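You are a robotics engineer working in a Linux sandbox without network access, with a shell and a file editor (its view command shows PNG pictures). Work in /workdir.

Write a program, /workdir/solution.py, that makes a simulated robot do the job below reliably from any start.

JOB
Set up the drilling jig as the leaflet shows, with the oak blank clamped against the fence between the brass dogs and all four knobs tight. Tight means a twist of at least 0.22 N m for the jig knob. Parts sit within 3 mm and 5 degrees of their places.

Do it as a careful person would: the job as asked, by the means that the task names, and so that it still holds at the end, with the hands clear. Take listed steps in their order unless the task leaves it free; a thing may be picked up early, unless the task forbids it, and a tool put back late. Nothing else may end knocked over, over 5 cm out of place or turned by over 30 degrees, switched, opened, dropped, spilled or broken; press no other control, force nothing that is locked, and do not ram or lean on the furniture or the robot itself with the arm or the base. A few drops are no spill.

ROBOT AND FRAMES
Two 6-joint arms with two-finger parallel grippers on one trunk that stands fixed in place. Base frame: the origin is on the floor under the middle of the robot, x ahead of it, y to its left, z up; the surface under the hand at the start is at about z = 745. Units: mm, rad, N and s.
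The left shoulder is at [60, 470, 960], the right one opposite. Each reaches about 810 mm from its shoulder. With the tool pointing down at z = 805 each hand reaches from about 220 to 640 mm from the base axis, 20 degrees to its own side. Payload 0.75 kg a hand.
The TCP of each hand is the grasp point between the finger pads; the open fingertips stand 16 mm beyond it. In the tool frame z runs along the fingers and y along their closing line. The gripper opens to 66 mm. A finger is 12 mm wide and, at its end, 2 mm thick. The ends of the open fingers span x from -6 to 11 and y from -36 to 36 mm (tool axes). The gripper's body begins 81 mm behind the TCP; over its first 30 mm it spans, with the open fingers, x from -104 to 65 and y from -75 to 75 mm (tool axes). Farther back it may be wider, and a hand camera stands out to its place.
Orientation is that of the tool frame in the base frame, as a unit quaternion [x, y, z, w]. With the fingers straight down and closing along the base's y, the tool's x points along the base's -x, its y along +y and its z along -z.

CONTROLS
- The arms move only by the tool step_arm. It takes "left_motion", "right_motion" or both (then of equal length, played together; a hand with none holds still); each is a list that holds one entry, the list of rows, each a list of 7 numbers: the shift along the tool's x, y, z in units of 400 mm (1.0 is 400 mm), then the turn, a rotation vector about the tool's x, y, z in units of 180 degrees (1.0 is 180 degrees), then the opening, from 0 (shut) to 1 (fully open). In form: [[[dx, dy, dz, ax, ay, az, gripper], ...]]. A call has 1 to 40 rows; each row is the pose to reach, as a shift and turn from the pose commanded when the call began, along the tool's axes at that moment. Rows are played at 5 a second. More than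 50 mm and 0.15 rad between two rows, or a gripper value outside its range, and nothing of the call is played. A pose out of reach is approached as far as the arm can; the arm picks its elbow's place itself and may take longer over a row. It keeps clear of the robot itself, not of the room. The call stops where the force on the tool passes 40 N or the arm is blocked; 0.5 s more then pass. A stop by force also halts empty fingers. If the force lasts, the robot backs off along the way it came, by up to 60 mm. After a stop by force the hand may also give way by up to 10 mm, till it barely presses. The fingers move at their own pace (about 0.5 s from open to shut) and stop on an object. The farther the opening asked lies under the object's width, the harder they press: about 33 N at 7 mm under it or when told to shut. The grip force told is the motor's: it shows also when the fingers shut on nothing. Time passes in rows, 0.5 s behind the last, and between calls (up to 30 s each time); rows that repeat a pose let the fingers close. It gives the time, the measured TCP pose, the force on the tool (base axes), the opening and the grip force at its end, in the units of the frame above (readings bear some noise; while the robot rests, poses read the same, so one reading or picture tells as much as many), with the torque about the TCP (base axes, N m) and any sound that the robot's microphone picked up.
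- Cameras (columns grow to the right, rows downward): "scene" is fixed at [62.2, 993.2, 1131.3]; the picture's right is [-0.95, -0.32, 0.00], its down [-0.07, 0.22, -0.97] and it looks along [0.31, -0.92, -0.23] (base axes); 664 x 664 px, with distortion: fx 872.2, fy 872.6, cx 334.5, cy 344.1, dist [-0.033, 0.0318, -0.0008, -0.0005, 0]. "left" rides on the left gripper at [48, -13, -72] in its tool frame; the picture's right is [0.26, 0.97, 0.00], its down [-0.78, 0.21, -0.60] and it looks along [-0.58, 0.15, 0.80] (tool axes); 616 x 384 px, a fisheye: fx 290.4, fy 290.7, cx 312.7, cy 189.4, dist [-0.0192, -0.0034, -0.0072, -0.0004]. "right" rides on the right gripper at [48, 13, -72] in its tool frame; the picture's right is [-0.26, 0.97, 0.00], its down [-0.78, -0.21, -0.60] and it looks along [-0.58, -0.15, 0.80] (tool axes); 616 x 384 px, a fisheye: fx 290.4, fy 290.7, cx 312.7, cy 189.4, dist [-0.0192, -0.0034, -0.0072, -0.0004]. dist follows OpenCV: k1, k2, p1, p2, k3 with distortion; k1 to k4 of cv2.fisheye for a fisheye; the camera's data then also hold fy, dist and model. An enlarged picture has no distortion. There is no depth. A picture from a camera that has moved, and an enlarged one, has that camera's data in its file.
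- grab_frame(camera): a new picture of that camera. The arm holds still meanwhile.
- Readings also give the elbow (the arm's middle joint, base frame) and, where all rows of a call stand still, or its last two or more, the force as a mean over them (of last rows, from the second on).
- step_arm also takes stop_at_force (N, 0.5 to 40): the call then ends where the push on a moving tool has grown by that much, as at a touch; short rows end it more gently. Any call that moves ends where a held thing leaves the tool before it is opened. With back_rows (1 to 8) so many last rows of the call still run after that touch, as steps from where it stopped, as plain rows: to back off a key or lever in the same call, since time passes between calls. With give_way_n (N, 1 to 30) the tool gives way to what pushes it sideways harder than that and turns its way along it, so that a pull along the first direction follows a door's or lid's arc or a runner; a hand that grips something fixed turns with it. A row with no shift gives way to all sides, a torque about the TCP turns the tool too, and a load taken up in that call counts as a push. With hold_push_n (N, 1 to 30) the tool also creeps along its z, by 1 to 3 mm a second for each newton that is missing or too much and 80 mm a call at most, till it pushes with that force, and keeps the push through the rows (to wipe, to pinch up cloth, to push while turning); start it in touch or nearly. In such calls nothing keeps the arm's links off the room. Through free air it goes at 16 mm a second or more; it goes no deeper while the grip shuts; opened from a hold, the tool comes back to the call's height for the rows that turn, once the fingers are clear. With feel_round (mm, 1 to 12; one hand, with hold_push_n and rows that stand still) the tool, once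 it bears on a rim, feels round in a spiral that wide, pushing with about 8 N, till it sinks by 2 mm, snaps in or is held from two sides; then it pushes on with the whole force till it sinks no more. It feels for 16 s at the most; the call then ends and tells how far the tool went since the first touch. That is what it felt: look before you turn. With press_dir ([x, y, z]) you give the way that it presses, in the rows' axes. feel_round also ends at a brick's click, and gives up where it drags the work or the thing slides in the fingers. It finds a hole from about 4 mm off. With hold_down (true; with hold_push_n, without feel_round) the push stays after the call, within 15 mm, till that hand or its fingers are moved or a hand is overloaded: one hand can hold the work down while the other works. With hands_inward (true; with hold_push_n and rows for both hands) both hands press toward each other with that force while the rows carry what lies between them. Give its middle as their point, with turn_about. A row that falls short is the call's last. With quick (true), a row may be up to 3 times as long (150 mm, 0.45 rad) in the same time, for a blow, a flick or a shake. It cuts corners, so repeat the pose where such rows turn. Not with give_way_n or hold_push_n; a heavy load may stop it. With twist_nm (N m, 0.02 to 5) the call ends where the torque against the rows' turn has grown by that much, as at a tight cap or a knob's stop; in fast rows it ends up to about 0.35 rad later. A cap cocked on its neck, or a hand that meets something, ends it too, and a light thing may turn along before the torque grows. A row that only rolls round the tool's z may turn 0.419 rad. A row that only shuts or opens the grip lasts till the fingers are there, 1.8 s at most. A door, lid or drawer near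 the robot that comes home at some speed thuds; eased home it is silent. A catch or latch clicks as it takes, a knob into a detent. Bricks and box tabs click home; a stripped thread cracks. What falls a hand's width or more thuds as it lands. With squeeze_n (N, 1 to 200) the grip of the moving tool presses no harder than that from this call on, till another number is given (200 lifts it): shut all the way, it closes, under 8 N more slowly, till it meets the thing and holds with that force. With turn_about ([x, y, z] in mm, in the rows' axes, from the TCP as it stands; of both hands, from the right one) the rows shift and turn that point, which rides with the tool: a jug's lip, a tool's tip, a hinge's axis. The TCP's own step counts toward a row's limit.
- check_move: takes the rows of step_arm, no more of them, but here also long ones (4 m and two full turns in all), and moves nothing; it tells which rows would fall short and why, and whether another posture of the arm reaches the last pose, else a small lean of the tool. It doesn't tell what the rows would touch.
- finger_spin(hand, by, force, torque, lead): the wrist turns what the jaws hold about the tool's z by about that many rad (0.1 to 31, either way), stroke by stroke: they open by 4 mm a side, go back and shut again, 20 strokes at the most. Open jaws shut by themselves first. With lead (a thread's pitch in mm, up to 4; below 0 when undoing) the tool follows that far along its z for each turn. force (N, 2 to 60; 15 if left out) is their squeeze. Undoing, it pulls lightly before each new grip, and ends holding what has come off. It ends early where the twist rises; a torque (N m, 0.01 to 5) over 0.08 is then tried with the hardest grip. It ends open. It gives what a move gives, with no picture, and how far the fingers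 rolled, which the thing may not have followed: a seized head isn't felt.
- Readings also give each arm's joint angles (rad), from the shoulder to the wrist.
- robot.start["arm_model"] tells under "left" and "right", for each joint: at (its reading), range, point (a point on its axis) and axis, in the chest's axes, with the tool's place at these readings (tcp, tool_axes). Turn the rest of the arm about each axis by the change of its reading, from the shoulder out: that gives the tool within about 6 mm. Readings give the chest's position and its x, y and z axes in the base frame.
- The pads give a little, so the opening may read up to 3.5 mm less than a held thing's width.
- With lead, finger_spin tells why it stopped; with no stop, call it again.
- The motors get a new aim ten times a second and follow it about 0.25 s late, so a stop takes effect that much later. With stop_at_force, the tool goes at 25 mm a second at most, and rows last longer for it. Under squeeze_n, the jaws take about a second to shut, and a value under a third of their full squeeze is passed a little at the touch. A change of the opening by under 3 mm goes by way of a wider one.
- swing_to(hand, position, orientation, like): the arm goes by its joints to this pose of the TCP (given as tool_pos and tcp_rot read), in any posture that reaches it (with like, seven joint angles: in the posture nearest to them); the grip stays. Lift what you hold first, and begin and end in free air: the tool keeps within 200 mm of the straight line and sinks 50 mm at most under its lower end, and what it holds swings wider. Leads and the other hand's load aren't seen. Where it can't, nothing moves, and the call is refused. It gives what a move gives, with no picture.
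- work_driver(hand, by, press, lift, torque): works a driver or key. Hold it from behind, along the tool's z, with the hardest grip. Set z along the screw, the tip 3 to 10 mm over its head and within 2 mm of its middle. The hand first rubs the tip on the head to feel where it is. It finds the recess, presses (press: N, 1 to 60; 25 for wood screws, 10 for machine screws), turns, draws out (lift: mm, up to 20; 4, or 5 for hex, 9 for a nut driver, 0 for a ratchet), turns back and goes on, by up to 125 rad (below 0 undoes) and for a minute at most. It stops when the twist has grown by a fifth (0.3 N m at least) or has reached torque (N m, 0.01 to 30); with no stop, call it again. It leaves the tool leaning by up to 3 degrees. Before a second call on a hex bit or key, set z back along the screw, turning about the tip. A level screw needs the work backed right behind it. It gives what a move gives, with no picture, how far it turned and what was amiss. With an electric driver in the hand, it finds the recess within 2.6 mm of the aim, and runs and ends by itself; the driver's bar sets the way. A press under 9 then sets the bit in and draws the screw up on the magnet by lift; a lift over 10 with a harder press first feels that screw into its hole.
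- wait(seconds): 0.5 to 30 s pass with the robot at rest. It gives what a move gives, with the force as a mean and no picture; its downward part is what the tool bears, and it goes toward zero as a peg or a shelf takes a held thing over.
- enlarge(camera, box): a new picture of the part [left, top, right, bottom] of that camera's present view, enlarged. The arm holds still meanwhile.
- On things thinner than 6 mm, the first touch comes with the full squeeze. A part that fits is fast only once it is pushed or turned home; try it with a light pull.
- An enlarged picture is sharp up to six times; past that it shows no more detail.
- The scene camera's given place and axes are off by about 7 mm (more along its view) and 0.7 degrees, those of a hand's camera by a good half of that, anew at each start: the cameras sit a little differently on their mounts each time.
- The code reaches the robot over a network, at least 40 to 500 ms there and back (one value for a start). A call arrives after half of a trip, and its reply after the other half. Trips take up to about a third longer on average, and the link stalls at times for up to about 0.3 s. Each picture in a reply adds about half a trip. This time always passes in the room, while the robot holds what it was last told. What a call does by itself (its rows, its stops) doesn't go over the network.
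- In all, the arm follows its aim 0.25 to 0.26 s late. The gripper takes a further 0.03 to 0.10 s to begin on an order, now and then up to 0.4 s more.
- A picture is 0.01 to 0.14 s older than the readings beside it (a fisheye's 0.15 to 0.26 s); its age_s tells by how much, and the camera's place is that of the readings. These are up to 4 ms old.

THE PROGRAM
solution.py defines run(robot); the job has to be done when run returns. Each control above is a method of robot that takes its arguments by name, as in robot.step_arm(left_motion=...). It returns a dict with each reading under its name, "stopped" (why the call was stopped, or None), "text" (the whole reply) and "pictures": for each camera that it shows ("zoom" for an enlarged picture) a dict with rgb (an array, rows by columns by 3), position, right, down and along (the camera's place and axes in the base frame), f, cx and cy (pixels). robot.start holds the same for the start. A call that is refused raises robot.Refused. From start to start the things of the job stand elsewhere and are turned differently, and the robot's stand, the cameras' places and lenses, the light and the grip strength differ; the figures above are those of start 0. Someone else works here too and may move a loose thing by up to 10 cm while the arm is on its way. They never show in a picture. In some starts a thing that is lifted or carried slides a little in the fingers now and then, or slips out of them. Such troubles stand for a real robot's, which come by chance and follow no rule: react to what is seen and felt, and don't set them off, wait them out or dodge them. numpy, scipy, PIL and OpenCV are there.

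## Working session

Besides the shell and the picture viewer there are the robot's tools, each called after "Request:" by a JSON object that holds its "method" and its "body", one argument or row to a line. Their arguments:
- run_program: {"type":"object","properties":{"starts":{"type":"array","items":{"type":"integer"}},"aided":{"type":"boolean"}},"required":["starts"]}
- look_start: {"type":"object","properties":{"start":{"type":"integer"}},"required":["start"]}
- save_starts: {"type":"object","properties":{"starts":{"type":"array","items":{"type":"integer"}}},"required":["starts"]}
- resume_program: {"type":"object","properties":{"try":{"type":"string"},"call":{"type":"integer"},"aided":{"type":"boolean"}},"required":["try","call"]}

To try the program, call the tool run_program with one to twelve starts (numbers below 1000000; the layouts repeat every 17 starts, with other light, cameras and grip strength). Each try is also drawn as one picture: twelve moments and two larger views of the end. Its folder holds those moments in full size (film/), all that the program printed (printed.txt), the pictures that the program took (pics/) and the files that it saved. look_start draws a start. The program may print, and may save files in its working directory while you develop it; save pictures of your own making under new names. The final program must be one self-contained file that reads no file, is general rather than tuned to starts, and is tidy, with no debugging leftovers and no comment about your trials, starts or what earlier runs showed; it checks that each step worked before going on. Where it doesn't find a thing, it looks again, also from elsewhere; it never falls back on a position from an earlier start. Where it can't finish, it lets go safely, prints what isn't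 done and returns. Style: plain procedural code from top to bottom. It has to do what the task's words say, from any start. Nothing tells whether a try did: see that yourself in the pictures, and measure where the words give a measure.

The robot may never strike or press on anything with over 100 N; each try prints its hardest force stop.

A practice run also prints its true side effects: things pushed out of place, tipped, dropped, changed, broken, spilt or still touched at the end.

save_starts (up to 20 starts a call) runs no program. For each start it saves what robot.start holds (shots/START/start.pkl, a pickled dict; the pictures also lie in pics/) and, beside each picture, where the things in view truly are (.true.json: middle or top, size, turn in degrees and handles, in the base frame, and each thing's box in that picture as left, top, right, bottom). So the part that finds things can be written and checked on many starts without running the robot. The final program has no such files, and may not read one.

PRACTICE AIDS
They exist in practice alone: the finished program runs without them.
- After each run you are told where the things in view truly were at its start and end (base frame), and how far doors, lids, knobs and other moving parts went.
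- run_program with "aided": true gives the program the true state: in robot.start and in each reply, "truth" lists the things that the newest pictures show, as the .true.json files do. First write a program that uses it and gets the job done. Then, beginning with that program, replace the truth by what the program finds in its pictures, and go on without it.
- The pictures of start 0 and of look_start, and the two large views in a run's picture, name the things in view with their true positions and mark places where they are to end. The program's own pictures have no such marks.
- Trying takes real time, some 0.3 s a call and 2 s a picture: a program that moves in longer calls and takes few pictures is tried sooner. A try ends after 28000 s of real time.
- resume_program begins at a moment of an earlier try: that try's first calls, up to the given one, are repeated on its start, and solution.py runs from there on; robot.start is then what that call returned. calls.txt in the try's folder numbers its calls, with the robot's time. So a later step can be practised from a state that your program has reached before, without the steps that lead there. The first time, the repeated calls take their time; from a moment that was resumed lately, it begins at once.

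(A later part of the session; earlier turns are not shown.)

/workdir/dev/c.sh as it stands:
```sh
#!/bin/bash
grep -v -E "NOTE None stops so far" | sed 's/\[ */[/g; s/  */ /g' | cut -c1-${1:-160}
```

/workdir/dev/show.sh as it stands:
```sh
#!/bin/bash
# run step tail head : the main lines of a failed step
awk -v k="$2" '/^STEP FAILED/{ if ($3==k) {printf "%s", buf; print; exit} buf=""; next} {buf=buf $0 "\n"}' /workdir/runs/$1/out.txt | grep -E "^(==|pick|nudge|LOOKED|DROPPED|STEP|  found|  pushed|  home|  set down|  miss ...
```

View /workdir/v/a.png

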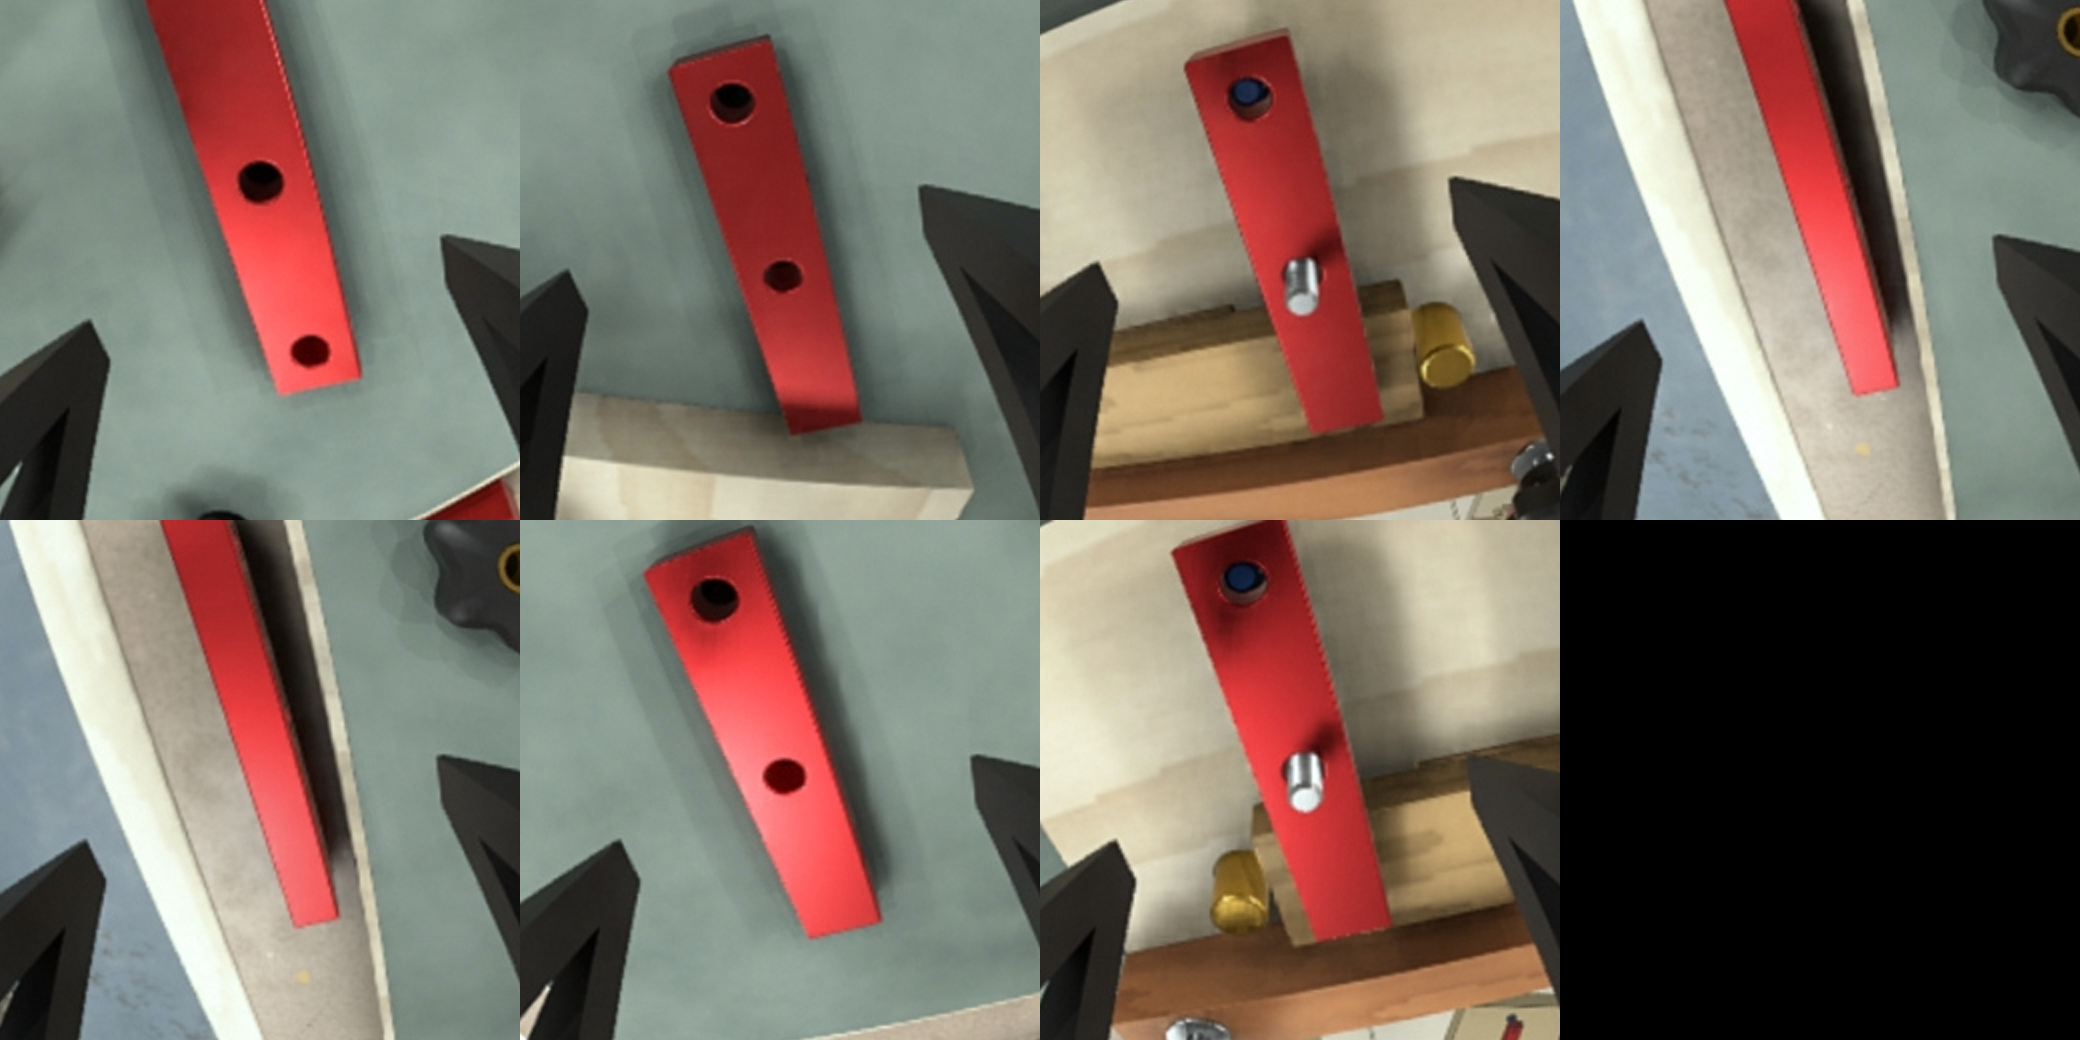

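```bash
cd /workdir; dev/show.sh 032_start77 1 70 40 150; dev/show.sh 032_start70 14 60 36 150
```

```text
 found fence [322.6 -170.2 756.3] tilt 0 score 0.88
 found blank [539.3 -449.9 756.3] tilt 0 score 0.98
 found insert [483.4 61.2 755.1] tilt 0 score 0.98
 found arm [407.7 -430.4 756.6] tilt 0 score 1.12
 found arm [458.8 -548.2 756.8] tilt 0 score 1.07
 found dog [537.1 100.2 755.7] tilt 0 score 1.10
 found dog [537.6 40.1 755.3] tilt 0 score 1.07
 found post [484.9 1.5 755.6] tilt 0 score 0.98
 found post [279.2 -11.7 756.6] tilt 0 score 0.91
 found knob [353.5 183.3 755.7] tilt 0 score 0.91
 found knob [348. -435.7 756.3] tilt 0 score 0.87
 found knob [334.9 119.3 755.7] tilt 0 score 0.85
 found knob [350.4 -541.7 756.5] tilt 0 score 0.57
 found washer [303.9 39.4 764. ] tilt 0 score 0.97
 found washer [361.8 -380.4 764. ] tilt 0 score 0.96
 found washer [360.3 39.4 764. ] tilt 0 score 0.95
 found washer [305.9 -380.2 764. ] tilt 0 score 0.94
 found knob [350.3 -541.6 756. ] tilt 0 score 0.95
== insert [29. 0. 12.] left cost 2.9 staged call 82 185.5
pick insert left tilt 15 [483.4 61.2 755.1] [0.4 -0. -0.7] match 0.92 seen 1.00 fill 1.00
 miss [-0.5 0.8 0.8] [-0.8 1.2 1. ] width 49.1
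 set down [410.6 -58.2 786. ] [3.5 1.7 -0.9 0.1 -0.2 0. ]
== insert [29. 0. 12.] right cost 0.1 call 98 229.3
pick insert right tilt 1 [414.1 -56.5 786. ] [-0.3 0.3 -1.4] match 0.91 seen 1.00 fill 1.00
 miss [-1.7 -0.9 -0.4] [-2. -1.1 -0.3] width 48.9
 home [-0.1 0.1 0.2 -0.2 -0.1 -0.1] match 1.00 good 51 fill 1.00
 pressed right proud 0.0 [0.5 -0.5 -0.8] [-4.9, -3.2, 9.0]
 home [-0.1 -0.1 0.2 -0.1 0.3 -0. ] match 1.00 good 51 fill 1.00
== fence [70. 0. 30.] right cost 0.3 call 132 293.3
pick fence right tilt 0 [322.6 -170.2 756.3] [0.9 -0.1 -0.7] match 1.00 seen 0.62 fill 1.00
 miss [0.7 0.7 -0.2] [0.7 0.6 -0.2] width 27.5
DROPPED fence [430.7 -144.3 846. ] in plate [-42.3 26.2 90. ]
 found fence [330. -150.9 769.6] tilt 90 score 0.77
LOOKED fence True last [431.1 -144.7 885.4] calls 4 12s truth [([345.0, -151.0, 770.0], 90)]
nudge fence 19.749519157757945 [0. 1. 0.] 760.0216119193445 20
 pushed right tilt 0 by 20.0 [3.4 14.6 -0.6] [-3.5, -7.6, 8.5]
 found fence [330. -138.6 769.8] tilt 90 score 0.89
LOOKED fence True last [330.1 -130.9 769.6] calls 4 10s truth [([345.0, -138.0, 770.0], 90)]
nudge fence 21.218930616280197 [-0. -1. 0.] 760.6495868381294 20
 pushed left tilt 0 by 20.0 [6.3 -16. 2. ] [-4.9, 10.8, 6.7]

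 home [0. 0.1 -1.3 -1.5 -1.2 -0. ] match 0.18 good 8 fill 0.00
 home [-0.2 0. -1.8 -0.6 -0.2 0. ] match 0.34 good 14 fill 0.32
 found post [402.3 -72.7 794.8] tilt 90 score 0.98
LOOKED post True last [404.9 -67.5 768. ] calls 4 9s truth [([398.0, -93.0, 794.0], 90)]
== post [-70. 55. 12.] right cost 5.9 staged call 530 948.3
pick post right tilt 44 [402.3 -72.7 794.8] [0. 0.6 -1.2] match 0.81 seen 1.00 fill 0.84
 miss [-1.5 -0.9 -0.9] [-1. -0.9 -0.5] width 14.7
 set down [443.3 -467.7 756. ] [-2. 0.6 -2.3 0.4 0.3 -0.3]
== post [-70. 55. 12.] right cost 0.1 call 545 982.8
pick post right tilt 0 [441.3 -467.1 756. ] [1.7 0.6 -0.6] match 0.87 seen 1.00 fill 0.99
 miss [-0.7 0.2 1.2] [-1. 0. 1.1] width 14.6
 home [-0.2 -0.5 2.1 0.2 -1.9 -0. ] match 0.71 good 30 fill 0.98
 pressed right proud 2.1 [0.4 0.9 -2.6] [-4.7, -5.7, 8.8]
 home [-0. -0.1 -0.4 0.4 -0.8 0. ] match 0.64 good 21 fill 1.00
== post [-70. -55. 12.] left cost 2.1 staged call 569 1022.5
pick post left tilt 0 [361.2 300.7 746. ] [-0.2 0.4 -0.5] match 0.85 seen 1.00 fill 0.89
 miss [0. 0.1 -0.2] [0.5 0.6 -0.1] width 14.5
 set down [278.3 -47.7 756. ] [-1.1 -3.4 -0.4 -0. 0.1 -0.1]
== post [-70. -55. 12.] right cost 0.1 call 584 1053.7
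pick post right tilt 0 [277.2 -51. 756. ] [0.4 1.6 -0.2] match 0.72 seen 1.00 fill 0.98
 miss [-0. 0.8 -0.6] [-0.4 1. -0.7] width 14.5
 home [0. 0.1 0.3 -0.3 1. -0. ] match 0.67 good 29 fill 0.97
== arm [-22. 55. 48.] right cost 0.6 call 604 1088.4
pick arm right tilt 0 [405. -382.7 756.2] [-0.1 -0.1 -0.6] match 0.99 seen 0.87 fill 1.00
 miss [1.3 1. 1. ] [1.2 1.1 0.8] width 23.2
 home [0.3 0.5 1.2 1.4 -0.1 0.2] match 0.94 good 67 fill 1.00
== arm [-22. -55. 48.] right cost 0.7 call 642 1142.2
pick arm right tilt 0 [461. -383.3 756.4] [0.1 -0.3 -0.6] match 0.95 seen 0.86 fill 1.00
 miss [-0.3 -1.1 -0.6] [-0.5 -1.3 -0.4] width 23.3
 home [-0.2 0.6 -1.1 -0.3 0.2 -0.1] match 0.95 good 69 fill 1.00
== washer [-22. 55. 62.] right cost 2.3 call 682 1206.0
pick washer right tilt 15 [308.2 88.6 764. ] [0.4 0.1 -0.4] match 0.89 seen 1.00 fill 0.95
 miss [0.4 -0.3 1.8] [-0. 0. 1.6] width 21.3
DROPPED washer [429.8 -28.8 838.1] in plate [-45.8 93.8 82.1]
 found washer [392.7 16.2 786. ] tilt 0 score 0.84
 found washer [404.6 -66.4 818. ] tilt 0 score 0.33
```

```bash
cd /workdir; for a in "72 16" "78 13" "78 14"; do set -- $a; echo "#### $a"; awk -v k="$2" '/^STEP FAILED/{ if ($3==k) {printf "%s", buf; print; exit} buf=""; next} /^DROPPED/{buf=""} {buf=buf $0 "\n"}' runs/032_start$1/out.txt | grep -E "^(==|pick|nudge|LOOKED|DROPPED|STEP|RETRY|  pushed|  set down|  miss|  not in|  pressed|# .*STOPPED)" | head -24 | dev/c.sh 150; done
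```

```text
#### 72 16
DROPPED washer [499.9 -14.9 847.8] in plate [-23. 57.4 91.8]
LOOKED washer True last [500.9 -17.3 822.5] calls 6 12s truth [([474.0, 13.0, 787.0], 0)]
== washer [-22. 55. 62.] left cost 9.1 call 827 1630.3
pick washer left tilt 21 [477.1 11. 786. ] [0.1 0.1 0.3] match 0.93 seen 1.00 fill 0.52
 miss [-0.2 -0.3 1.5] [-2.8 -0.5 2. ] width 21.4
== washer [-22. -55. 62.] right cost 1.0 call 858 1689.1
pick washer right tilt 0 [411.9 -281.7 764. ] [0.4 0. -0.4] match 0.98 seen 1.00 fill 1.00
 miss [1.8 0.7 0.8] [0.8 0.4 1.1] width 21.3
== knob [-22. 55. 64.] right cost 2.0 call 881 1725.1
pick knob right tilt 22 [389. -424. 755.9] [0.4 -0. -0.5] match 0.91 seen 1.00 fill 0.79
 miss [-0.3 -0.9 -0.2] [-0.7 -1.2 -0. ] width 34.1
LOOKED knob True last False calls 18 61s truth [([443.0, 100.0, 777.0], 127)]
== knob [-22. -55. 64.] left cost 12.4 staged call 926 1803.3
pick knob left tilt 18 [444.6 98.1 783.7] [1. 1.3 -0. ] match 0.45 seen 0.85 fill 0.98
LOOKED knob False last [444.6 98.1 783.7] calls 62 252s truth [([443.0, 100.0, 777.0], 127)]
LOOKED knob True last False calls 38 134s truth [([443.0, 100.0, 777.0], 127)]
== knob [-22. -55. 64.] left cost 11.3 staged call 1029 2138.5
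pick knob left tilt 5 [445.9 107.9 785.5] [1.1 -0. -0.5] match 0.69 seen 1.00 fill 0.96
 miss [0.9 -1.1 1.4] [1.1 -1.6 1.7] width 30.6
LOOKED knob False last [447. 107.9 785. ] calls 62 217s truth [([438.0, 100.0, 777.0], 133)]
LOOKED knob True last False calls 38 130s truth [([438.0, 100.0, 777.0], 133)]
nudge knob inf [0. 0. 0.] 0 0
nudge knob inf [0. 0. 0.] 0 0
RETRY Traceback (most recent call last):
#### 78 13
DROPPED dog [383.9 1.2 805.9] in plate [-150. 170.4 49.9]
LOOKED dog True last [383.4 0.4 838.8] calls 6 14s truth [([585.0, 40.0, 776.0], 0), ([323.0, 3.0, 776.0], 0)]
== dog [30. 90.2 12. ] right cost 2.0 call 504 1024.5
pick dog right tilt 14 [335. 4.1 755.6] [0.1 1.2 -1.1] match 0.84 seen 1.00 fill 0.97
 miss [-0.6 -0.8 0. ] [-0.7 -1.9 -0.1] width 17.7
== dog [30. -90.2 12. ] left cost 5.0 staged call 526 1059.7
pick dog left tilt 30 [597.6 42.6 755.2] [1.2 -1. -0.9] match 0.86 seen 1.00 fill 0.81
 miss [-0.4 1. -0.8] [-0. 1.1 -0.6] width 18.0
 set down [398.7 -109.1 756. ] [-0. 0.7 -1.5 0.2 0.4 0.4]
== dog [30. -90.2 12. ] right cost 1.5 call 541 1091.2
pick dog right tilt 15 [398.6 -108.3 756. ] [-0.6 1.6 -1.1] match 0.82 seen 1.00 fill 0.94
 miss [-0. -1.3 1.1] [0.1 -1.5 1.1] width 18.0
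== blank [31. 0. 30.] right cost 1.7 call 606 1198.0
pick blank right tilt 0 [590.7 -464.3 755.3] [0.2 -0.6 0.2] match 1.00 seen 0.75 fill 1.00
 miss [0.7 1. 0.6] [0.7 0.5 0.3] width 49.2
 pushed right tilt 0 by 27.3 [23.4 5.5 1.4] [-12.4, -5.4, 4.8]
 pushed right tilt 0 by 11.1 [6.4 2.8 -0.5] [-12.5, -6.0, 4.1]
== post [-70. 55. 12.] right cost 0.1 call 647 1266.5
pick post right tilt 1 [321.4 -109.4 755.8] [-0.1 0.9 0.2] match 0.73 seen 1.00 fill 0.95
 miss [0.2 0.2 0.8] [0.5 0.5 0.9] width 14.7
== post [-70. -55. 12.] right cost 4.1 call 665 1293.4
pick post right tilt 37 [559.6 14.5 755.4] [1.1 -0.3 -0.3] match 0.81 seen 1.00 fill 1.00
 miss [-0.3 0.8 -0.8] [-0.2 0.5 -0.8] width 14.8
== arm [-22. 55. 48.] right cost 0.4 call 710 1366.5
#### 78 14
LOOKED washer False last False calls 50 113s truth [([539.0, -16.0, 767.0], 76), ([494.0, -112.0, 829.0], 90), ([591.0, -51.0, 823.0], 0), ([590.0, -2
RETRY Traceback (most recent call last):
LOOKED washer False last False calls 50 106s truth [([539.0, -16.0, 767.0], 76), ([494.0, -112.0, 829.0], 90), ([591.0, -51.0, 823.0], 0), ([590.0, -2
STEP FAILED 14 washer GaveUp('it is not to be seen, or no hand can take it to its place')
```

```bash
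cd /workdir; for a in "70 14" "78 13"; do set -- $a; echo "#### $a"; awk -v k="$2" '/^STEP FAILED/{ if ($3==k) {printf "%s", buf; print; exit} buf=""; next} /^DROPPED washer/{buf=""} {buf=buf $0 "\n"}' runs/032_start$1/out.txt | grep -E "^(==|pick|nudge|LOOKED|DROPPED|STEP|RETRY|  pushed|  found|  set down|  miss|  not in|  pressed|# .*STOPPED)" | head -44 | dev/c.sh 170; done; grep -c "" runs/032_start78/out.txt; grep -n "DROPPED" runs/032_start78/out.txt runs/032_start72/out.txt runs/032_start70/out.txt| dev/c.sh
```

```text
#### 70 14
DROPPED washer [429.8 -28.8 838.1] in plate [-45.8 93.8 82.1]
 found washer [392.7 16.2 786. ] tilt 0 score 0.84
 found washer [404.6 -66.4 818. ] tilt 0 score 0.33
LOOKED washer True last [427.9 -30.9 874.9] calls 6 18s truth [([379.0, -325.0, 763.0], 35), ([387.0, 19.0, 787.0], 0)]
== washer [-22. 55. 62.] right cost 6.8 call 699 1246.7
pick washer right tilt 8 [392.7 16.2 786. ] [-0.1 0.3 -0.1] match 0.83 seen 1.00 fill 0.97
 miss [-0.4 1. 1. ] [1.1 -0.1 2.7] width 21.2
 found washer [638.6 -381.5 745. ] tilt 0 score 0.50
 found washer [380.2 -328.5 762.1] tilt 34 score 0.46
 found washer [283. 620.9 745. ] tilt 0 score 0.46
LOOKED washer False last False calls 51 157s truth [([379.0, -325.0, 763.0], 35)]
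RETRY Traceback (most recent call last):
 found washer [630.3 -381.2 748.6] tilt 33 score 0.79
LOOKED washer True last False calls 17 31s truth [([379.0, -325.0, 763.0], 35)]
== washer [-22. -55. 62.] right cost 16.2 call 790 1422.5
pick washer right tilt 22 [630.3 -381.2 748.6] [2.4 -0.8 0.1] match 0.26 seen 1.00 fill 0.36
 found washer [634.4 -386.2 745. ] tilt 0 score 0.28
 found washer [634.4 -366.9 745. ] tilt 0 score 0.29
 found washer [404.6 -66.5 818. ] tilt 0 score 0.42
 found washer [380.3 -328.4 762.6] tilt 36 score 0.47
 found washer [380.3 -328.4 762.6] tilt 36 score 0.41
LOOKED washer False last [630.3 -381.2 748.6] calls 64 156s truth [([379.0, -325.0, 763.0], 35)]
 found washer [403.3 -176.7 818. ] tilt 0 score 0.42
 found washer [380.3 -328.6 762.4] tilt 35 score 0.47
 found washer [380.3 -328.5 762.4] tilt 35 score 0.41
LOOKED washer False last False calls 50 138s truth [([379.0, -325.0, 763.0], 35)]
STEP FAILED 14 washer GaveUp('it is not to be seen, or no hand can take it to its place')
#### 78 13
DROPPED washer [604.2 -51.4 854.5] in plate [71.8 115.7 98.5]
 found washer [555.5 -20.9 786. ] tilt 0 score 0.86
LOOKED washer True last [602.4 -47. 826.5] calls 4 8s truth [([543.0, -23.0, 787.0], 0), ([408.0, -380.0, 765.0], 0), ([352.0, -380.0, 765.0], 0)]
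== washer [70. 120. 66.] right cost 9.3 call 206 372.4
pick washer right tilt 29 [555.5 -20.9 786. ] [0.6 -0.3 -0.4] match 0.87 seen 1.00 fill 0.98
 miss [-0.7 -0.5 0.2] [7.6 -11.4 3.4] width 1.3
 found washer [682. 21.3 792.2] tilt 30 score 0.45
 found washer [681.7 -133.7 790. ] tilt 0 score 0.43
 found washer [681.7 -133.5 790. ] tilt 0 score 0.40
 found washer [636. -354.3 769.4] tilt 0 score 0.48
 found washer [636. -354.3 769.4] tilt 0 score 0.48
LOOKED washer True last [556.1 -21.2 785.6] calls 67 236s truth [([539.0, -16.0, 767.0], 78), ([408.0, -380.0, 765.0], 0), ([352.0, -380.0, 765.0], 0)]
== washer [70. 120. 66.] right cost 10.0 call 283 548.1
pick washer right tilt 36 [636. -354.3 769.4] [-1.7 -0.5 0. ] match 0.40 seen 1.00 fill 0.00
 found washer [666.5 -440.1 745. ] tilt 0 score 0.35
 found washer [684. -214.9 800. ] tilt 0 score 0.32
 found washer [682.5 -357.2 783.4] tilt 14 score 0.25
 found washer [676.5 -364.3 774.7] tilt 16 score 0.29
 found washer [676.5 -364.3 774.7] tilt 16 score 0.29
LOOKED washer False last [636. -354.3 769.4] calls 63 215s truth [([539.0, -16.0, 767.0], 78), ([408.0, -380.0, 765.0], 0), ([352.0, -380.0, 765.0], 0)]
== washer [70. 120. 66.] right cost 4.0 call 349 710.8
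pick washer right tilt 29 [363.5 41.5 764. ] [1. 0.1 -0.8] match 0.82 seen 1.00 fill 0.93
 miss [0.6 0.3 1. ] [0.5 0.1 1.1] width 21.1
== washer [70. -120. 66.] right cost 1.3 call 381 795.1
pick washer right tilt 1 [366. -379.7 764. ] [0.8 0.1 -0.6] match 0.90 seen 1.00 fill 1.00
 miss [-1. 0.3 -0.1] [-1.1 0.3 -0. ] width 21.1
== knob [70. 120. 68.] right cost 3.5 call 403 829.7
pick knob right tilt 37 [360.4 105.4 755.3] [0.4 0.7 0.2] match 0.91 seen 1.00 fill 0.65
 miss [0.2 0.3 0.1] [0.2 0.8 0.5] width 34.4
DROPPED knob [414.3 80.2 809.2] in plate [-118.8 249.2 53.2]
 found knob [359.1 100.4 756. ] tilt 0 score 0.97
LOOKED knob True last [413.8 80. 841.5] calls 5 14s truth [([347.0, 99.0, 767.0], 0), ([345.0, -455.0, 767.0], 0)]
== knob [70. 120. 68.] right cost 4.8 call 419 862.1
pick knob right tilt 44 [359.1 100.4 756. ] [0.5 1.2 -0.3] match 0.92 seen 0.86 fill 0.75
 miss [0.8 -0.1 1.1] [0.4 -0.8 0.9] width 34.2
== knob [70. -120. 68.] right cost 0.4 call 442 907.1
pick knob right tilt 1 [359.4 -455. 755. ] [0.9 0.2 -0.4] match 0.94 seen 1.00 fill 0.76
 miss [-1.2 1.3 -0.1] [-1.8 1.9 -0.1] width 34.4
== dog [30. 90.2 12. ] left cost 4.3 staged call 469 949.4
pick dog left tilt 21 [597.6 102.6 755.1] [0.7 -0.3 -0.9] match 0.95 seen 1.00 fill 0.94
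 miss [0.6 -1. 2.7] [1.8 -0.9 2.7] width 18.0
 set down [338.7 10.9 756. ] [0.1 -1.6 0.1 -0.1 -0.3 -0.3]
== dog [30. 90.2 12. ] right cost 1.5 call 486 982.6
pick dog right tilt 22 [338.7 9.4 756. ] [-0.7 1.1 -0.7] match 0.86 seen 1.00 fill 0.98
424
runs/032_start78/out.txt:29:DROPPED insert [484.9 -74.6 843. ] in plate [-47.6 93.6 87. ]
runs/032_start78/out.txt:84:DROPPED washer [604.2 -51.4 854.5] in plate [71.8 115.7 98.5]
runs/032_start78/out.txt:137:DROPPED knob [414.3 80.2 809.2] in plate [-118.8 249.2 53.2]
runs/032_start78/out.txt:169:DROPPED dog [383.9 1.2 805.9] in plate [-150. 170.4 49.9]
runs/032_start78/out.txt:410:DROPPED knob [509.7 -346.9 824.6] in plate [-24.8 -178.7 68.6]
runs/032_start72/out.txt:74:DROPPED washer [471.9 -223.4 829.6] in plate [-51.9 -151.8 73.6]
runs/032_start72/out.txt:94:DROPPED knob [483.1 114.9 843.1] in plate [-39.8 186.8 87.1]
runs/032_start72/out.txt:230:DROPPED arm [416.7 -493.8 844.8] in plate [-105.4 -421.9 88.8]
runs/032_start72/out.txt:264:DROPPED arm [560.9 -366.9 870.6] in plate [38.4 -294.8 114.6]
runs/032_start72/out.txt:285:DROPPED washer [499.9 -14.9 847.8] in plate [-23. 57.4 91.8]
runs/032_start70/out.txt:75:DROPPED washer [431.5 -295. 825.7] in plate [-42.3 -171.6 69.7]
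runs/032_start70/out.txt:115:DROPPED knob [394.7 -345.2 807.4] in plate [-78.5 -222.6 51.4]
runs/032_start70/out.txt:151:DROPPED dog [277.4 -98.4 844.6] in plate [-196.9 22.8 88.6]
runs/032_start70/out.txt:187:DROPPED post [404.6 -67.8 811. ] in plate [-70.4 54.6 55. ]
runs/032_start70/out.txt:268:DROPPED washer [429.8 -28.8 838.1] in plate [-45.8 93.8 82.1]
runs/032_start70/out.txt:320:DROPPED knob [433.7 114.4 824.9] in plate [-43.8 237. 68.9]
```

```bash
cd /workdir; sed -n 75,112p runs/032_start70/out.txt | grep -E "^(==|pick|nudge|LOOKED|DROPPED|STEP|RETRY|  pushed|  found|  set down|  miss|  not in|  pressed|  home|# .*STOPPED)" | dev/c.sh 170; echo; awk '/^== washer \[-22/{on=1} on' runs/032_start78/out.txt | head -42 | dev/c.sh 170; cat dev/t46.py; cat dev/t51.py
```

```text
DROPPED washer [431.5 -295. 825.7] in plate [-42.3 -171.6 69.7]
 found washer [381. -328.7 764. ] tilt 0 score 0.73
LOOKED washer True last [432.2 -294.3 866. ] calls 4 8s truth [([379.0, -326.0, 763.0], 36)]
== washer [70. -120. 66.] right cost 2.5 call 199 338.6
pick washer right tilt 8 [381. -328.7 764. ] [1.9 2.3 0.1] match 0.47 seen 0.92 fill 0.12
 found washer [380.3 -329. 762.6] tilt 39 score 0.62
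LOOKED washer True last [381. -328.7 764. ] calls 4 8s truth [([379.0, -326.0, 763.0], 36)]
== washer [70. -120. 66.] right cost 14.7 call 205 348.3
pick washer right tilt 30 [380.3 -329. 762.6] [0.5 0.2 -0.2] match 0.61 seen 1.00 fill 0.05
 found washer [380.3 -328.9 762.1] tilt 37 score 0.46
 found washer [461.4 -431.7 770.5] tilt 0 score 0.46
 found washer [461.4 -431.7 770.5] tilt 0 score 0.48
 found washer [380.4 -328.5 762.6] tilt 40 score 0.46
 found washer [380.4 -328.5 762.6] tilt 40 score 0.46
LOOKED washer False last [380.3 -329. 762.6] calls 63 265s truth [([379.0, -326.0, 763.0], 36)]
== washer [70. -120. 66.] right cost 1.1 call 270 490.4
pick washer right tilt 0 [303.8 -331.2 764. ] [0.5 -0.4 -1. ] match 0.96 seen 1.00 fill 0.99
 miss [-0.3 -0.2 0.3] [-1.2 -1. 0.5] width 22.8
 home [0.7 0.1 -0.8 -0.2 0.1 0. ] match 0.87 good 33 fill 1.00
== knob [70. 120. 68.] right cost 3.4 call 292 555.0
pick knob right tilt 37 [321.9 158.4 756.6] [0.3 0.3 -1.1] match 0.85 seen 1.00 fill 0.57
 miss [1. -0.6 0.4] [0.8 -1. 0.1] width 34.1
 home [1.2 -0.3 -1.2 0.1 -0.5 -10. ] match 0.95 good 104 fill 0.87
== knob [70. -120. 68.] right cost 0.1 call 314 588.1

== washer [-22. 55. 62.] right cost 1.3 call 839 1568.5
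pick washer right tilt 1 [422.2 -379.2 764. ] [0.5 0.2 -1.1] match 0.98 seen 1.00 fill 1.00
 miss [0.1 0.5 0.2] [0.1 0.4 0.3] width 22.2
 regrip? 0.56 22 -> 0.66 27 [2.2 0.9 -4. 2.3 -3.5 0. ]
 grip [-0.7 -0.6 -1.3 0.2 -0.2 0. ] match 0.56 good 22
 plate [-0.4 -0.1 1. -0.1 0. -0.3] match 0.78 good 105 [0.1 0.2 0.1]
 dab 0 aim [0. 0. 0.] poised [-0. -0.1 -0.1 -0.2 0.1] landed [-1.5 0.4 -6.1 -0.3 0.3 0.1] F 4.1
 plate [1.1 0.8 0.2 0.2 0.1 0.4] match 0.83 good 133 [0.1 0.1 0.1]
 home [-0.4 0.2 1.6 -0.1 -0.4 0. ] match 0.30 good 12 fill 1.00
 plate [-0.5 -0.2 0.1 -0. -0. -0.1] match 0.93 good 117 [0.2 0.1 0.2]
 home [-0. 0.1 3.7 0.3 0.2 -0. ] match 0.36 good 17 fill 1.00
 plate [0.4 0.2 0.2 0.3 -0.1 0.3] match 0.83 good 146 [0.1 0.2 0.1]
 home [-0. 0.1 -0.2 0.1 0.1 -0. ] match 0.31 good 14 fill 1.00
 plate [0. 0.1 0.8 0.2 -0.2 -0.4] match 0.85 good 159 [0.1 0.2 0.1]
 home [0.7 0.5 -1.6 0.3 0.5 -0. ] match 0.33 good 14 fill 1.00
 found washer [544.3 -67.2 786. ] tilt 0 score 0.40
 found washer [463.1 -223.7 818. ] tilt 0 score 0.39
 found washer [462.1 -113.6 818. ] tilt 0 score 0.40
 found washer [463.1 -224. 818. ] tilt 0 score 0.39
 found washer [462. -113.7 818. ] tilt 0 score 0.38
 found washer [670.8 -177.4 784. ] tilt 0 score 0.38
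 found washer [463.4 -224.7 817.3] tilt 4 score 0.42
 found washer [683.7 -134.9 800. ] tilt 0 score 0.41
 found washer [463.4 -224.7 817.3] tilt 4 score 0.42
 found washer [683.7 -134.9 800. ] tilt 0 score 0.41
LOOKED washer False last [510.6 -114.3 822.5] calls 63 157s truth [([539.0, -16.0, 767.0], 76), ([494.0, -112.0, 829.0], 90), ([591.0, -51.0, 823.0], 0), ([590.0, -291.0,
 found washer [679.8 -76.1 787.6] tilt 25 score 0.45
 found washer [462.7 -112.9 818. ] tilt 0 score 0.40
 found washer [462.6 -223.8 818. ] tilt 0 score 0.46
 found washer [462. -113.7 818. ] tilt 0 score 0.34
 found washer [462.6 -223.8 818. ] tilt 0 score 0.46
 found washer [344.6 571.3 745. ] tilt 0 score 0.36
LOOKED washer False last False calls 50 130s truth [([539.0, -16.0, 767.0], 76), ([494.0, -112.0, 829.0], 90), ([591.0, -51.0, 823.0], 0), ([590.0, -291.0, 823.0], 0)]
RETRY Traceback (most recent call last):
 File "solution.py", line 2255, in persist
 action(*arguments)
 ~~~~~~^^^^^^^^^^^^
 File "solution.py", line 2343, in do_step
 try: real_step(kind,home)
 ~~~~~~~~~^^^^^^^^^^^
 File "solution.py", line 2228, in do_step
 part = part or install(kind, home)
from dv import *
import sys
def show(run,name,at,n=4,half=36):
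    N,W,A,P=pickle.load(open(f'/workdir/runs/{run}/state0.pkl','rb')); ARMS.clear(); ARMS.update(A)
    tp=np.array([t for t in truth(int(run.split('start')[1])) if 'plate' in t['name']][0]['centre']); c=np.array(at)+np.r_[W['plate']['pose'][:2,3]-tp[:2],0]
    V=[unpack(v) for t,v,k,f in views(run) if t=='search' and any(name in x['name'] and length(np.array(x['centre'])-at)<6 for x in v.get('truth',[]))]
    V=[v for v in V if sample(v['open'],project(v,c[None]))[0]>0]
    V=V[:2]+sorted(V[2:],key=lambda v:length(v['camera'][:3,3]-c))[:n-2]; print(run,len(V))
    return [np.ascontiguousarray(crop(v,[],c,half,3)) for v in (V*n)[:n]]
if __name__=='__main__': sheet(show('027_start37','washer',[514,-51,787],5)+show('027_start37','washer',[395,-363,767],5)+show('027_start45','washer',[545,-473,767],5),5)
# offline regression of the search for dropped parts: python t51.py [kinds] 
from dv import *
import sys,re,io,contextlib,multiprocessing as mp
NAME={v:k for k,v in KIND.items()}
def cases():
    out=[]
    for run in sorted(glob.glob('/workdir/runs/027_*')+glob.glob('/workdir/runs/03[0-9]_*')):
        run=run.split('/')[-1]; lines=[l for l in open(f'/workdir/runs/{run}/out.txt') if l.startswith('LOOKED')]
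        groups=[];last=None
        for t,v,k,f in views(run):
            if t=='search':
                if not groups or last!='search' or len(groups[-1][-1][1]['others'])!=len(f['others']) or v['call']!=groups[-1][-1][0]['call']: groups.append([])
                groups[-1].append((v,f))
            last=t
        if len(groups)!=len(lines): print('skip',run,len(groups),len(lines)); continue
        for g,l in zip(groups,lines):
            kind=l.split()[1]; m=re.search(r'last \[([^\]]*)\]',l)
            if not m: continue
            tr=eval(l.split('truth ')[1]); lastp=np.array(m.group(1).split(),float)
            T={(tuple(t['centre']),t['tilt']) for v,f in g[:6] for t in v.get('truth',[]) if t['name']==NAME[kind]}
            out.append(dict(run=run,kind=kind,last=lastp,views=[v for v,f in g[:6]],others=g[0][1]['others'],ok=l.split()[2]=='True',truth=T,calls=int(re.search(r'calls (\d+)',l).group(1))))
    return out
def setup(c):
    n,W,A,P=pickle.load(open(f"/workdir/runs/{c['run']}/state0.pkl",'rb')); WORLD.update(W,refuted=[]); ARMS.update(A)
    tp=np.array([t for t in truth(int(c['run'].split('start')[1])) if 'plate' in t['name']][0]['centre']); off=np.r_[W['plate']['pose'][:2,3]-tp[:2],0]
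    O=list(c['others']); WORLD['plate']=new_part('plate',O[0][1]); kind=c['kind']
    homes=[(k,O[0][1]@h) for k,_,h in STEPS]; PARTS[:]=[]
    for k,T in O[1:]:
        p=new_part(k,T)
        if any(k==hk and length(T[:2,3]-H[:2,3])<3 and abs(T[2,3]-H[2,3])<11 and T[2,2]>.99 for hk,H in homes): p['home']=inv(O[0][1])@T
        PARTS.append(p)
    old=[p['pose'][:3,3] for p in P if p['kind']==kind and p['pose'] is not None]
    new=[p for p in PARTS if p['kind']==kind and p['home'] is None and all(length(p['pose'][:3,3]-o)>1.5 for o in old)]
    if c['ok'] and new:
        drop=min(new,key=lambda p:length(p['pose'][:2,3]-c['last'][:2])); PARTS[:]=[p for p in PARTS if p is not drop]
    known=[middle_of(kind,p['pose']) for p in PARTS if p['kind']==kind]
    T=[(np.array(x)+off,t) for x,t in c['truth'] if all(length(k-np.array(x)-off)>12 for k in known)]
    return min(T,key=lambda x:length(x[0][:2]-c['last'][:2]),default=None)
def one(c):
    tr=setup(c); kind=c['kind']; V=[unpack(v) for v in c['views']]; reach=135+np.array(SHAPES[kind]['solids'])[:,2].max(); t=time.time()
    for n in (2,6):
        if n==6 and len(V)<3: break
        F=search(kind,V[:n],*np.clip(c['last'][:2]+[[-reach],[reach]],*(WORLD['mat']+TABLE_BEYOND)),(MAT-3,MAT+30,MAT+48,MAT+66),1)
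        if F and F[0]['score']>0.6: break
    if tr is None: return f"{c['run']} {kind} no truth; found {F and round(F[0]['score'],2)}",None
    if not F: return f"{c['run']} {kind} nothing",False
    T=F[0]['pose']; d=middle_of(kind,T)-tr[0]; tilt=np.degrees(np.arccos(np.clip(T[2,2],-1,1))); tt=tr[1]
    if kind not in('knob','post'): tilt,tt=min(tilt,180-tilt),min(tt,180-tt)
    ok=length(d[:2])<6 and abs(d[2])<3.5 and abs(tilt-tt)<9 and F[0]['score']>0.6
    return f"{c['run']} {kind} true {tr[0].round()} tilt {tt} -> d {d.round(1)} tilt {tilt:.0f} score {F[0]['score']:.2f} views {n}/{len(V)} {time.time()-t:.0f}s",ok
if __name__=='__main__':
    import os
    if not os.path.exists('cases.pkl') or 'new' in sys.argv: pickle.dump(cases(),open('cases.pkl','wb'))
    C=[c for c in pickle.load(open('cases.pkl','rb')) if c['kind'] in sys.argv or 'all' in sys.argv]
    cv2.setNumThreads(1)
    with mp.Pool(2) as p: R=p.map(one,C,1)
    for s,ok in R:
        if (ok is not None and not ok) or 'v' in sys.argv: print(re.sub(r' +',' ',s))
    print('ok',sum(ok is True or ok is np.True_ for s,ok in R),'bad',sum(ok is not None and not ok for s,ok in R),'no truth',sum(ok is None for s,ok in R))
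```

```bash
cd /workdir; ls; ls src dev | head -120; wc -l src/p*.py; cat src/build.sh; cat src/devtail.py
```

```text
bak
dev
pics
runs
shots
solution.py
src
start0
v
dev:
D.pkl
__pycache__
c.sh
calls.py
cases.pkl
core.py
core_old.py
ctl.py
det0.pkl
det10.pkl
det11.pkl
det12.pkl
det14.pkl
det15.pkl
det16.pkl
det3.pkl
det4.pkl
det6.pkl
det7.pkl
det8.pkl
dv.py
e1.py
e2.py
e3.py
e4.py
e5.py
ed.py
ed1.py
ed2.py
ed3.py
ed4.py
ex.py
f1.py
f2.py
f3.py
f4.py
f5.py
f6.py
f7.py
f8.py
fit0.pkl
fit13.pkl
fit5.pkl
full.py
kin.py
mock.py
old
show.py
show.sh
sol_021.py
sv0.pkl
sv10.pkl
sv11.pkl
sv12.pkl
sv14.pkl
sv15.pkl
sv16.pkl
sv3.pkl
sv4.pkl
sv6.pkl
sv7.pkl
sv8.pkl
t1.py
t10.py
t11.py
t12.py
t13.py
t14.py
t15.py
t16.py
t17.py
t18.py
t19.py
t2.py
t20.py
t21.py
t22.py
t23.py
t24.py
t25.py
t26.py
t27.py
t28.py
t3.py
t30.py
t31.py
t32.py
t33.py
t34.py
t35.py
t36.py
t37.py
t38.py
t39.py
t4.py
t40.py
t41.py
t42.py
t43.py
t44.py
t45.py
t46.py
t47.py
t48.py
t49.py
t5.py
t50.py
t51.out
t51.py
t52.py
t53.py
t6.py
t60.py
t61.py
t62.py
t7.py
t8.py
t9.py
tstat.py
   241 src/p1.py
   362 src/p2.py
   262 src/p3.py
   242 src/p4.py
   211 src/p5.py
   469 src/p6.py
   220 src/p7.py
   269 src/p8.py
  2276 total
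#!/bin/bash
cd /workdir/src; cat p[0-9].py > /workdir/dev/core.py; cat p[0-9].py devtail.py > /workdir/dev/full.py


import contextlib, pickle, time, traceback
np.set_printoptions(suppress=True, linewidth=220, precision=1)
class Budget(BaseException): pass
class Abort(BaseException): pass
class Proxy:
    def __init__(s,robot,n=0): s.r=robot; s.start=robot.start; s.Refused=robot.Refused; s.n=n; s.log=[]; s.limit=n+200; s.truth=None
    def __getattr__(s,name):
        f=getattr(s.r,name)
        def g(**kw):
            if s.n>s.limit: s.limit+=60; raise Budget()
            t=time.time(); before={h:a['command'].copy() for h,a in ARMS.items()}; r=f(**kw); s.n+=1
            s.log.append(dict(before=before,kw=kw,n=s.n,name=name,dt=time.time()-t,rows=len((kw.get('left_motion') or kw.get('right_motion') or [[]])[0]),r={k:v for k,v in r.items() if k not in('pictures','truth')}) if name!='grab_frame' else dict(s.log[-1] if s.log else dict(r={}),n=s.n,name=name,rows=0,before=before,dt=time.time()-t))
            odd=' | '.join(l for l in r['text'].split('\n') if not l.startswith(('left','right','chest','time','stops so far'))) if name=='step_arm' else ''
            if r.get('stopped') or odd: print('#',s.n,'STOPPED' if r.get('stopped') else 'NOTE',r.get('stopped'),odd[:200])
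            s.truth=r.get('truth')
            return r
        return g
def keep_state(k):
    W={a:b for a,b in WORLD.items() if a not in('robot','log')}; pickle.dump((WORLD['robot'].n,W,ARMS,PARTS),open(f'state{k}.pkl','wb')); dump()
def dump():
    pickle.dump(list(WORLD.get('log',[])),open('views.pkl','wb')); pickle.dump(WORLD['robot'].log,open('calls.pkl','wb'))
class Log(list):
    def append(s,e):
        t,v,k,f=e
        if 'packed' not in v: v['packed']=dict(v,rgb=cv2.imencode('.jpg',v['rgb'],[cv2.IMWRITE_JPEG_QUALITY,97,cv2.IMWRITE_JPEG_SAMPLING_FACTOR,cv2.IMWRITE_JPEG_SAMPLING_FACTOR_444])[1],clear=np.packbits(v['clear']),open=np.packbits(v['open']),call=WORLD['robot'].n) if 'rgb' in v else {}
        list.append(s,(t,v['packed'],k,dict(f,others=things())))
    def __iadd__(s,L):
        for e in L: s.append(e)
        return s
job=run
import os
START=int(os.getcwd().split('start')[-1]) if 'start' in os.getcwd() else -1
SKIP={}; BUDGET=420; FAILS=[]; TRIED=[]; MAXFAIL=1
DROPPING=False; TIGHTEN=True; ARMED=[]; RNG=np.random.default_rng(START+1)
DROPS=[*RNG.choice([2,3,13,14],2,False),*RNG.choice([4,5,15,16],2,False),*RNG.choice([0,1,6,7,8,9,10,11,12],2,False)]
NAMES={'insert':'insert','fence':'fence','blank':'blank','dog':'dog','post':'post','arm':'clamp arm','washer':'washer','knob':'knob'}
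real_look,real_send,real_approach,real_tighten,real_look_for=look,send,approach,tighten,look_for
SEEN={}
def look(h):
    v=real_look(h); L=WORLD['robot'].truth
    if L:
        L=L if isinstance(L,list) else L.get('things',L); v['truth']=L
        for t in L: SEEN[t['name'],tuple(np.round(t['centre']))]=t
    return v
def look_for(kind,last=None):
    SEEN.clear(); t=time.time(); n=WORLD['robot'].n; ok=real_look_for(kind,last)
    known=[middle_of(kind,p['pose']) for p in PARTS if p['kind']==kind and p['pose'] is not None and (p['home'] is not None or not p['failed'])]
    print('LOOKED',kind,ok,'last',last is not None and last[:3,3],'calls',WORLD['robot'].n-n,'%.0fs'%(time.time()-t),'truth',[(np.round(t['centre']).tolist(),t.get('tilt')) for t in SEEN.values() if NAMES[kind] in t['name'] and 'strip' not in t['name'] and all(length(k-t['centre'])>12 for k in known)])
    return ok
def approach(plan,seat_of):
    if ARMED==['step']: ARMED[:]=['now']
    return real_approach(plan,seat_of)
def send(h,commands,openings=None,**o):
    if ARMED==['now'] and len(commands)>4 and ARMS[h]['held']:
        ARMED.clear(); k=int(RNG.integers(1,len(commands)-2)); part=ARMS[h]['held']
        real_send(h,commands[:k+2],[0]*k+[min(66,part['width']+6)]*2); print('DROPPED',part['kind'],held_pose(h)[:3,3],'in plate',apply(inv(WORLD['plate']['pose']),held_pose(h)[:3,3]))
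        return dict(real_send(h,[commands[k+1]]*4,0),stopped='dev drop')
    return real_send(h,commands,openings,**o)
def tighten(part,home): return real_tighten(part,home) if TIGHTEN else True
real_step=do_step
def do_step(kind,home):
    k=[i for i,s in enumerate(STEPS) if s[0]==kind and length(home[:3,3]-s[2][:3,3])<1][0]; rb=WORLD['robot']
    if k in SKIP.get(START,()): return
    rb.limit=rb.n+BUDGET+200*(kind=='knob' and TIGHTEN); ARMED[:]=['step']*(DROPPING and k in DROPS and k not in TRIED)
    try: real_step(kind,home)
    except Budget as e:
        print('STEP FAILED',k,kind,repr(e)); FAILS.append(k); rb.limit=rb.n+80; clear_hands()
        if len(FAILS)>=MAXFAIL: raise Abort()
    except Exception as e:
        TRIED.append(k)
        if TRIED.count(k)<2: raise
        print('STEP FAILED',k,kind,repr(e)); FAILS.append(k); rb.limit=rb.n+80; clear_hands()
        if len(FAILS)>=MAXFAIL: raise Abort()
    rb.limit=rb.n+80
def run(robot):
    t0=time.time(); rb=Proxy(robot)
    with open('out.txt','w',buffering=1) as f, contextlib.redirect_stdout(f):
        try: job(rb)
        except BaseException: traceback.print_exc(file=f)
        dump(); print('fails',FAILS,'calls',rb.n,'real %d'%(time.time()-t0))
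    print(''.join(open('out.txt').readlines()[-2:])[:300])
```

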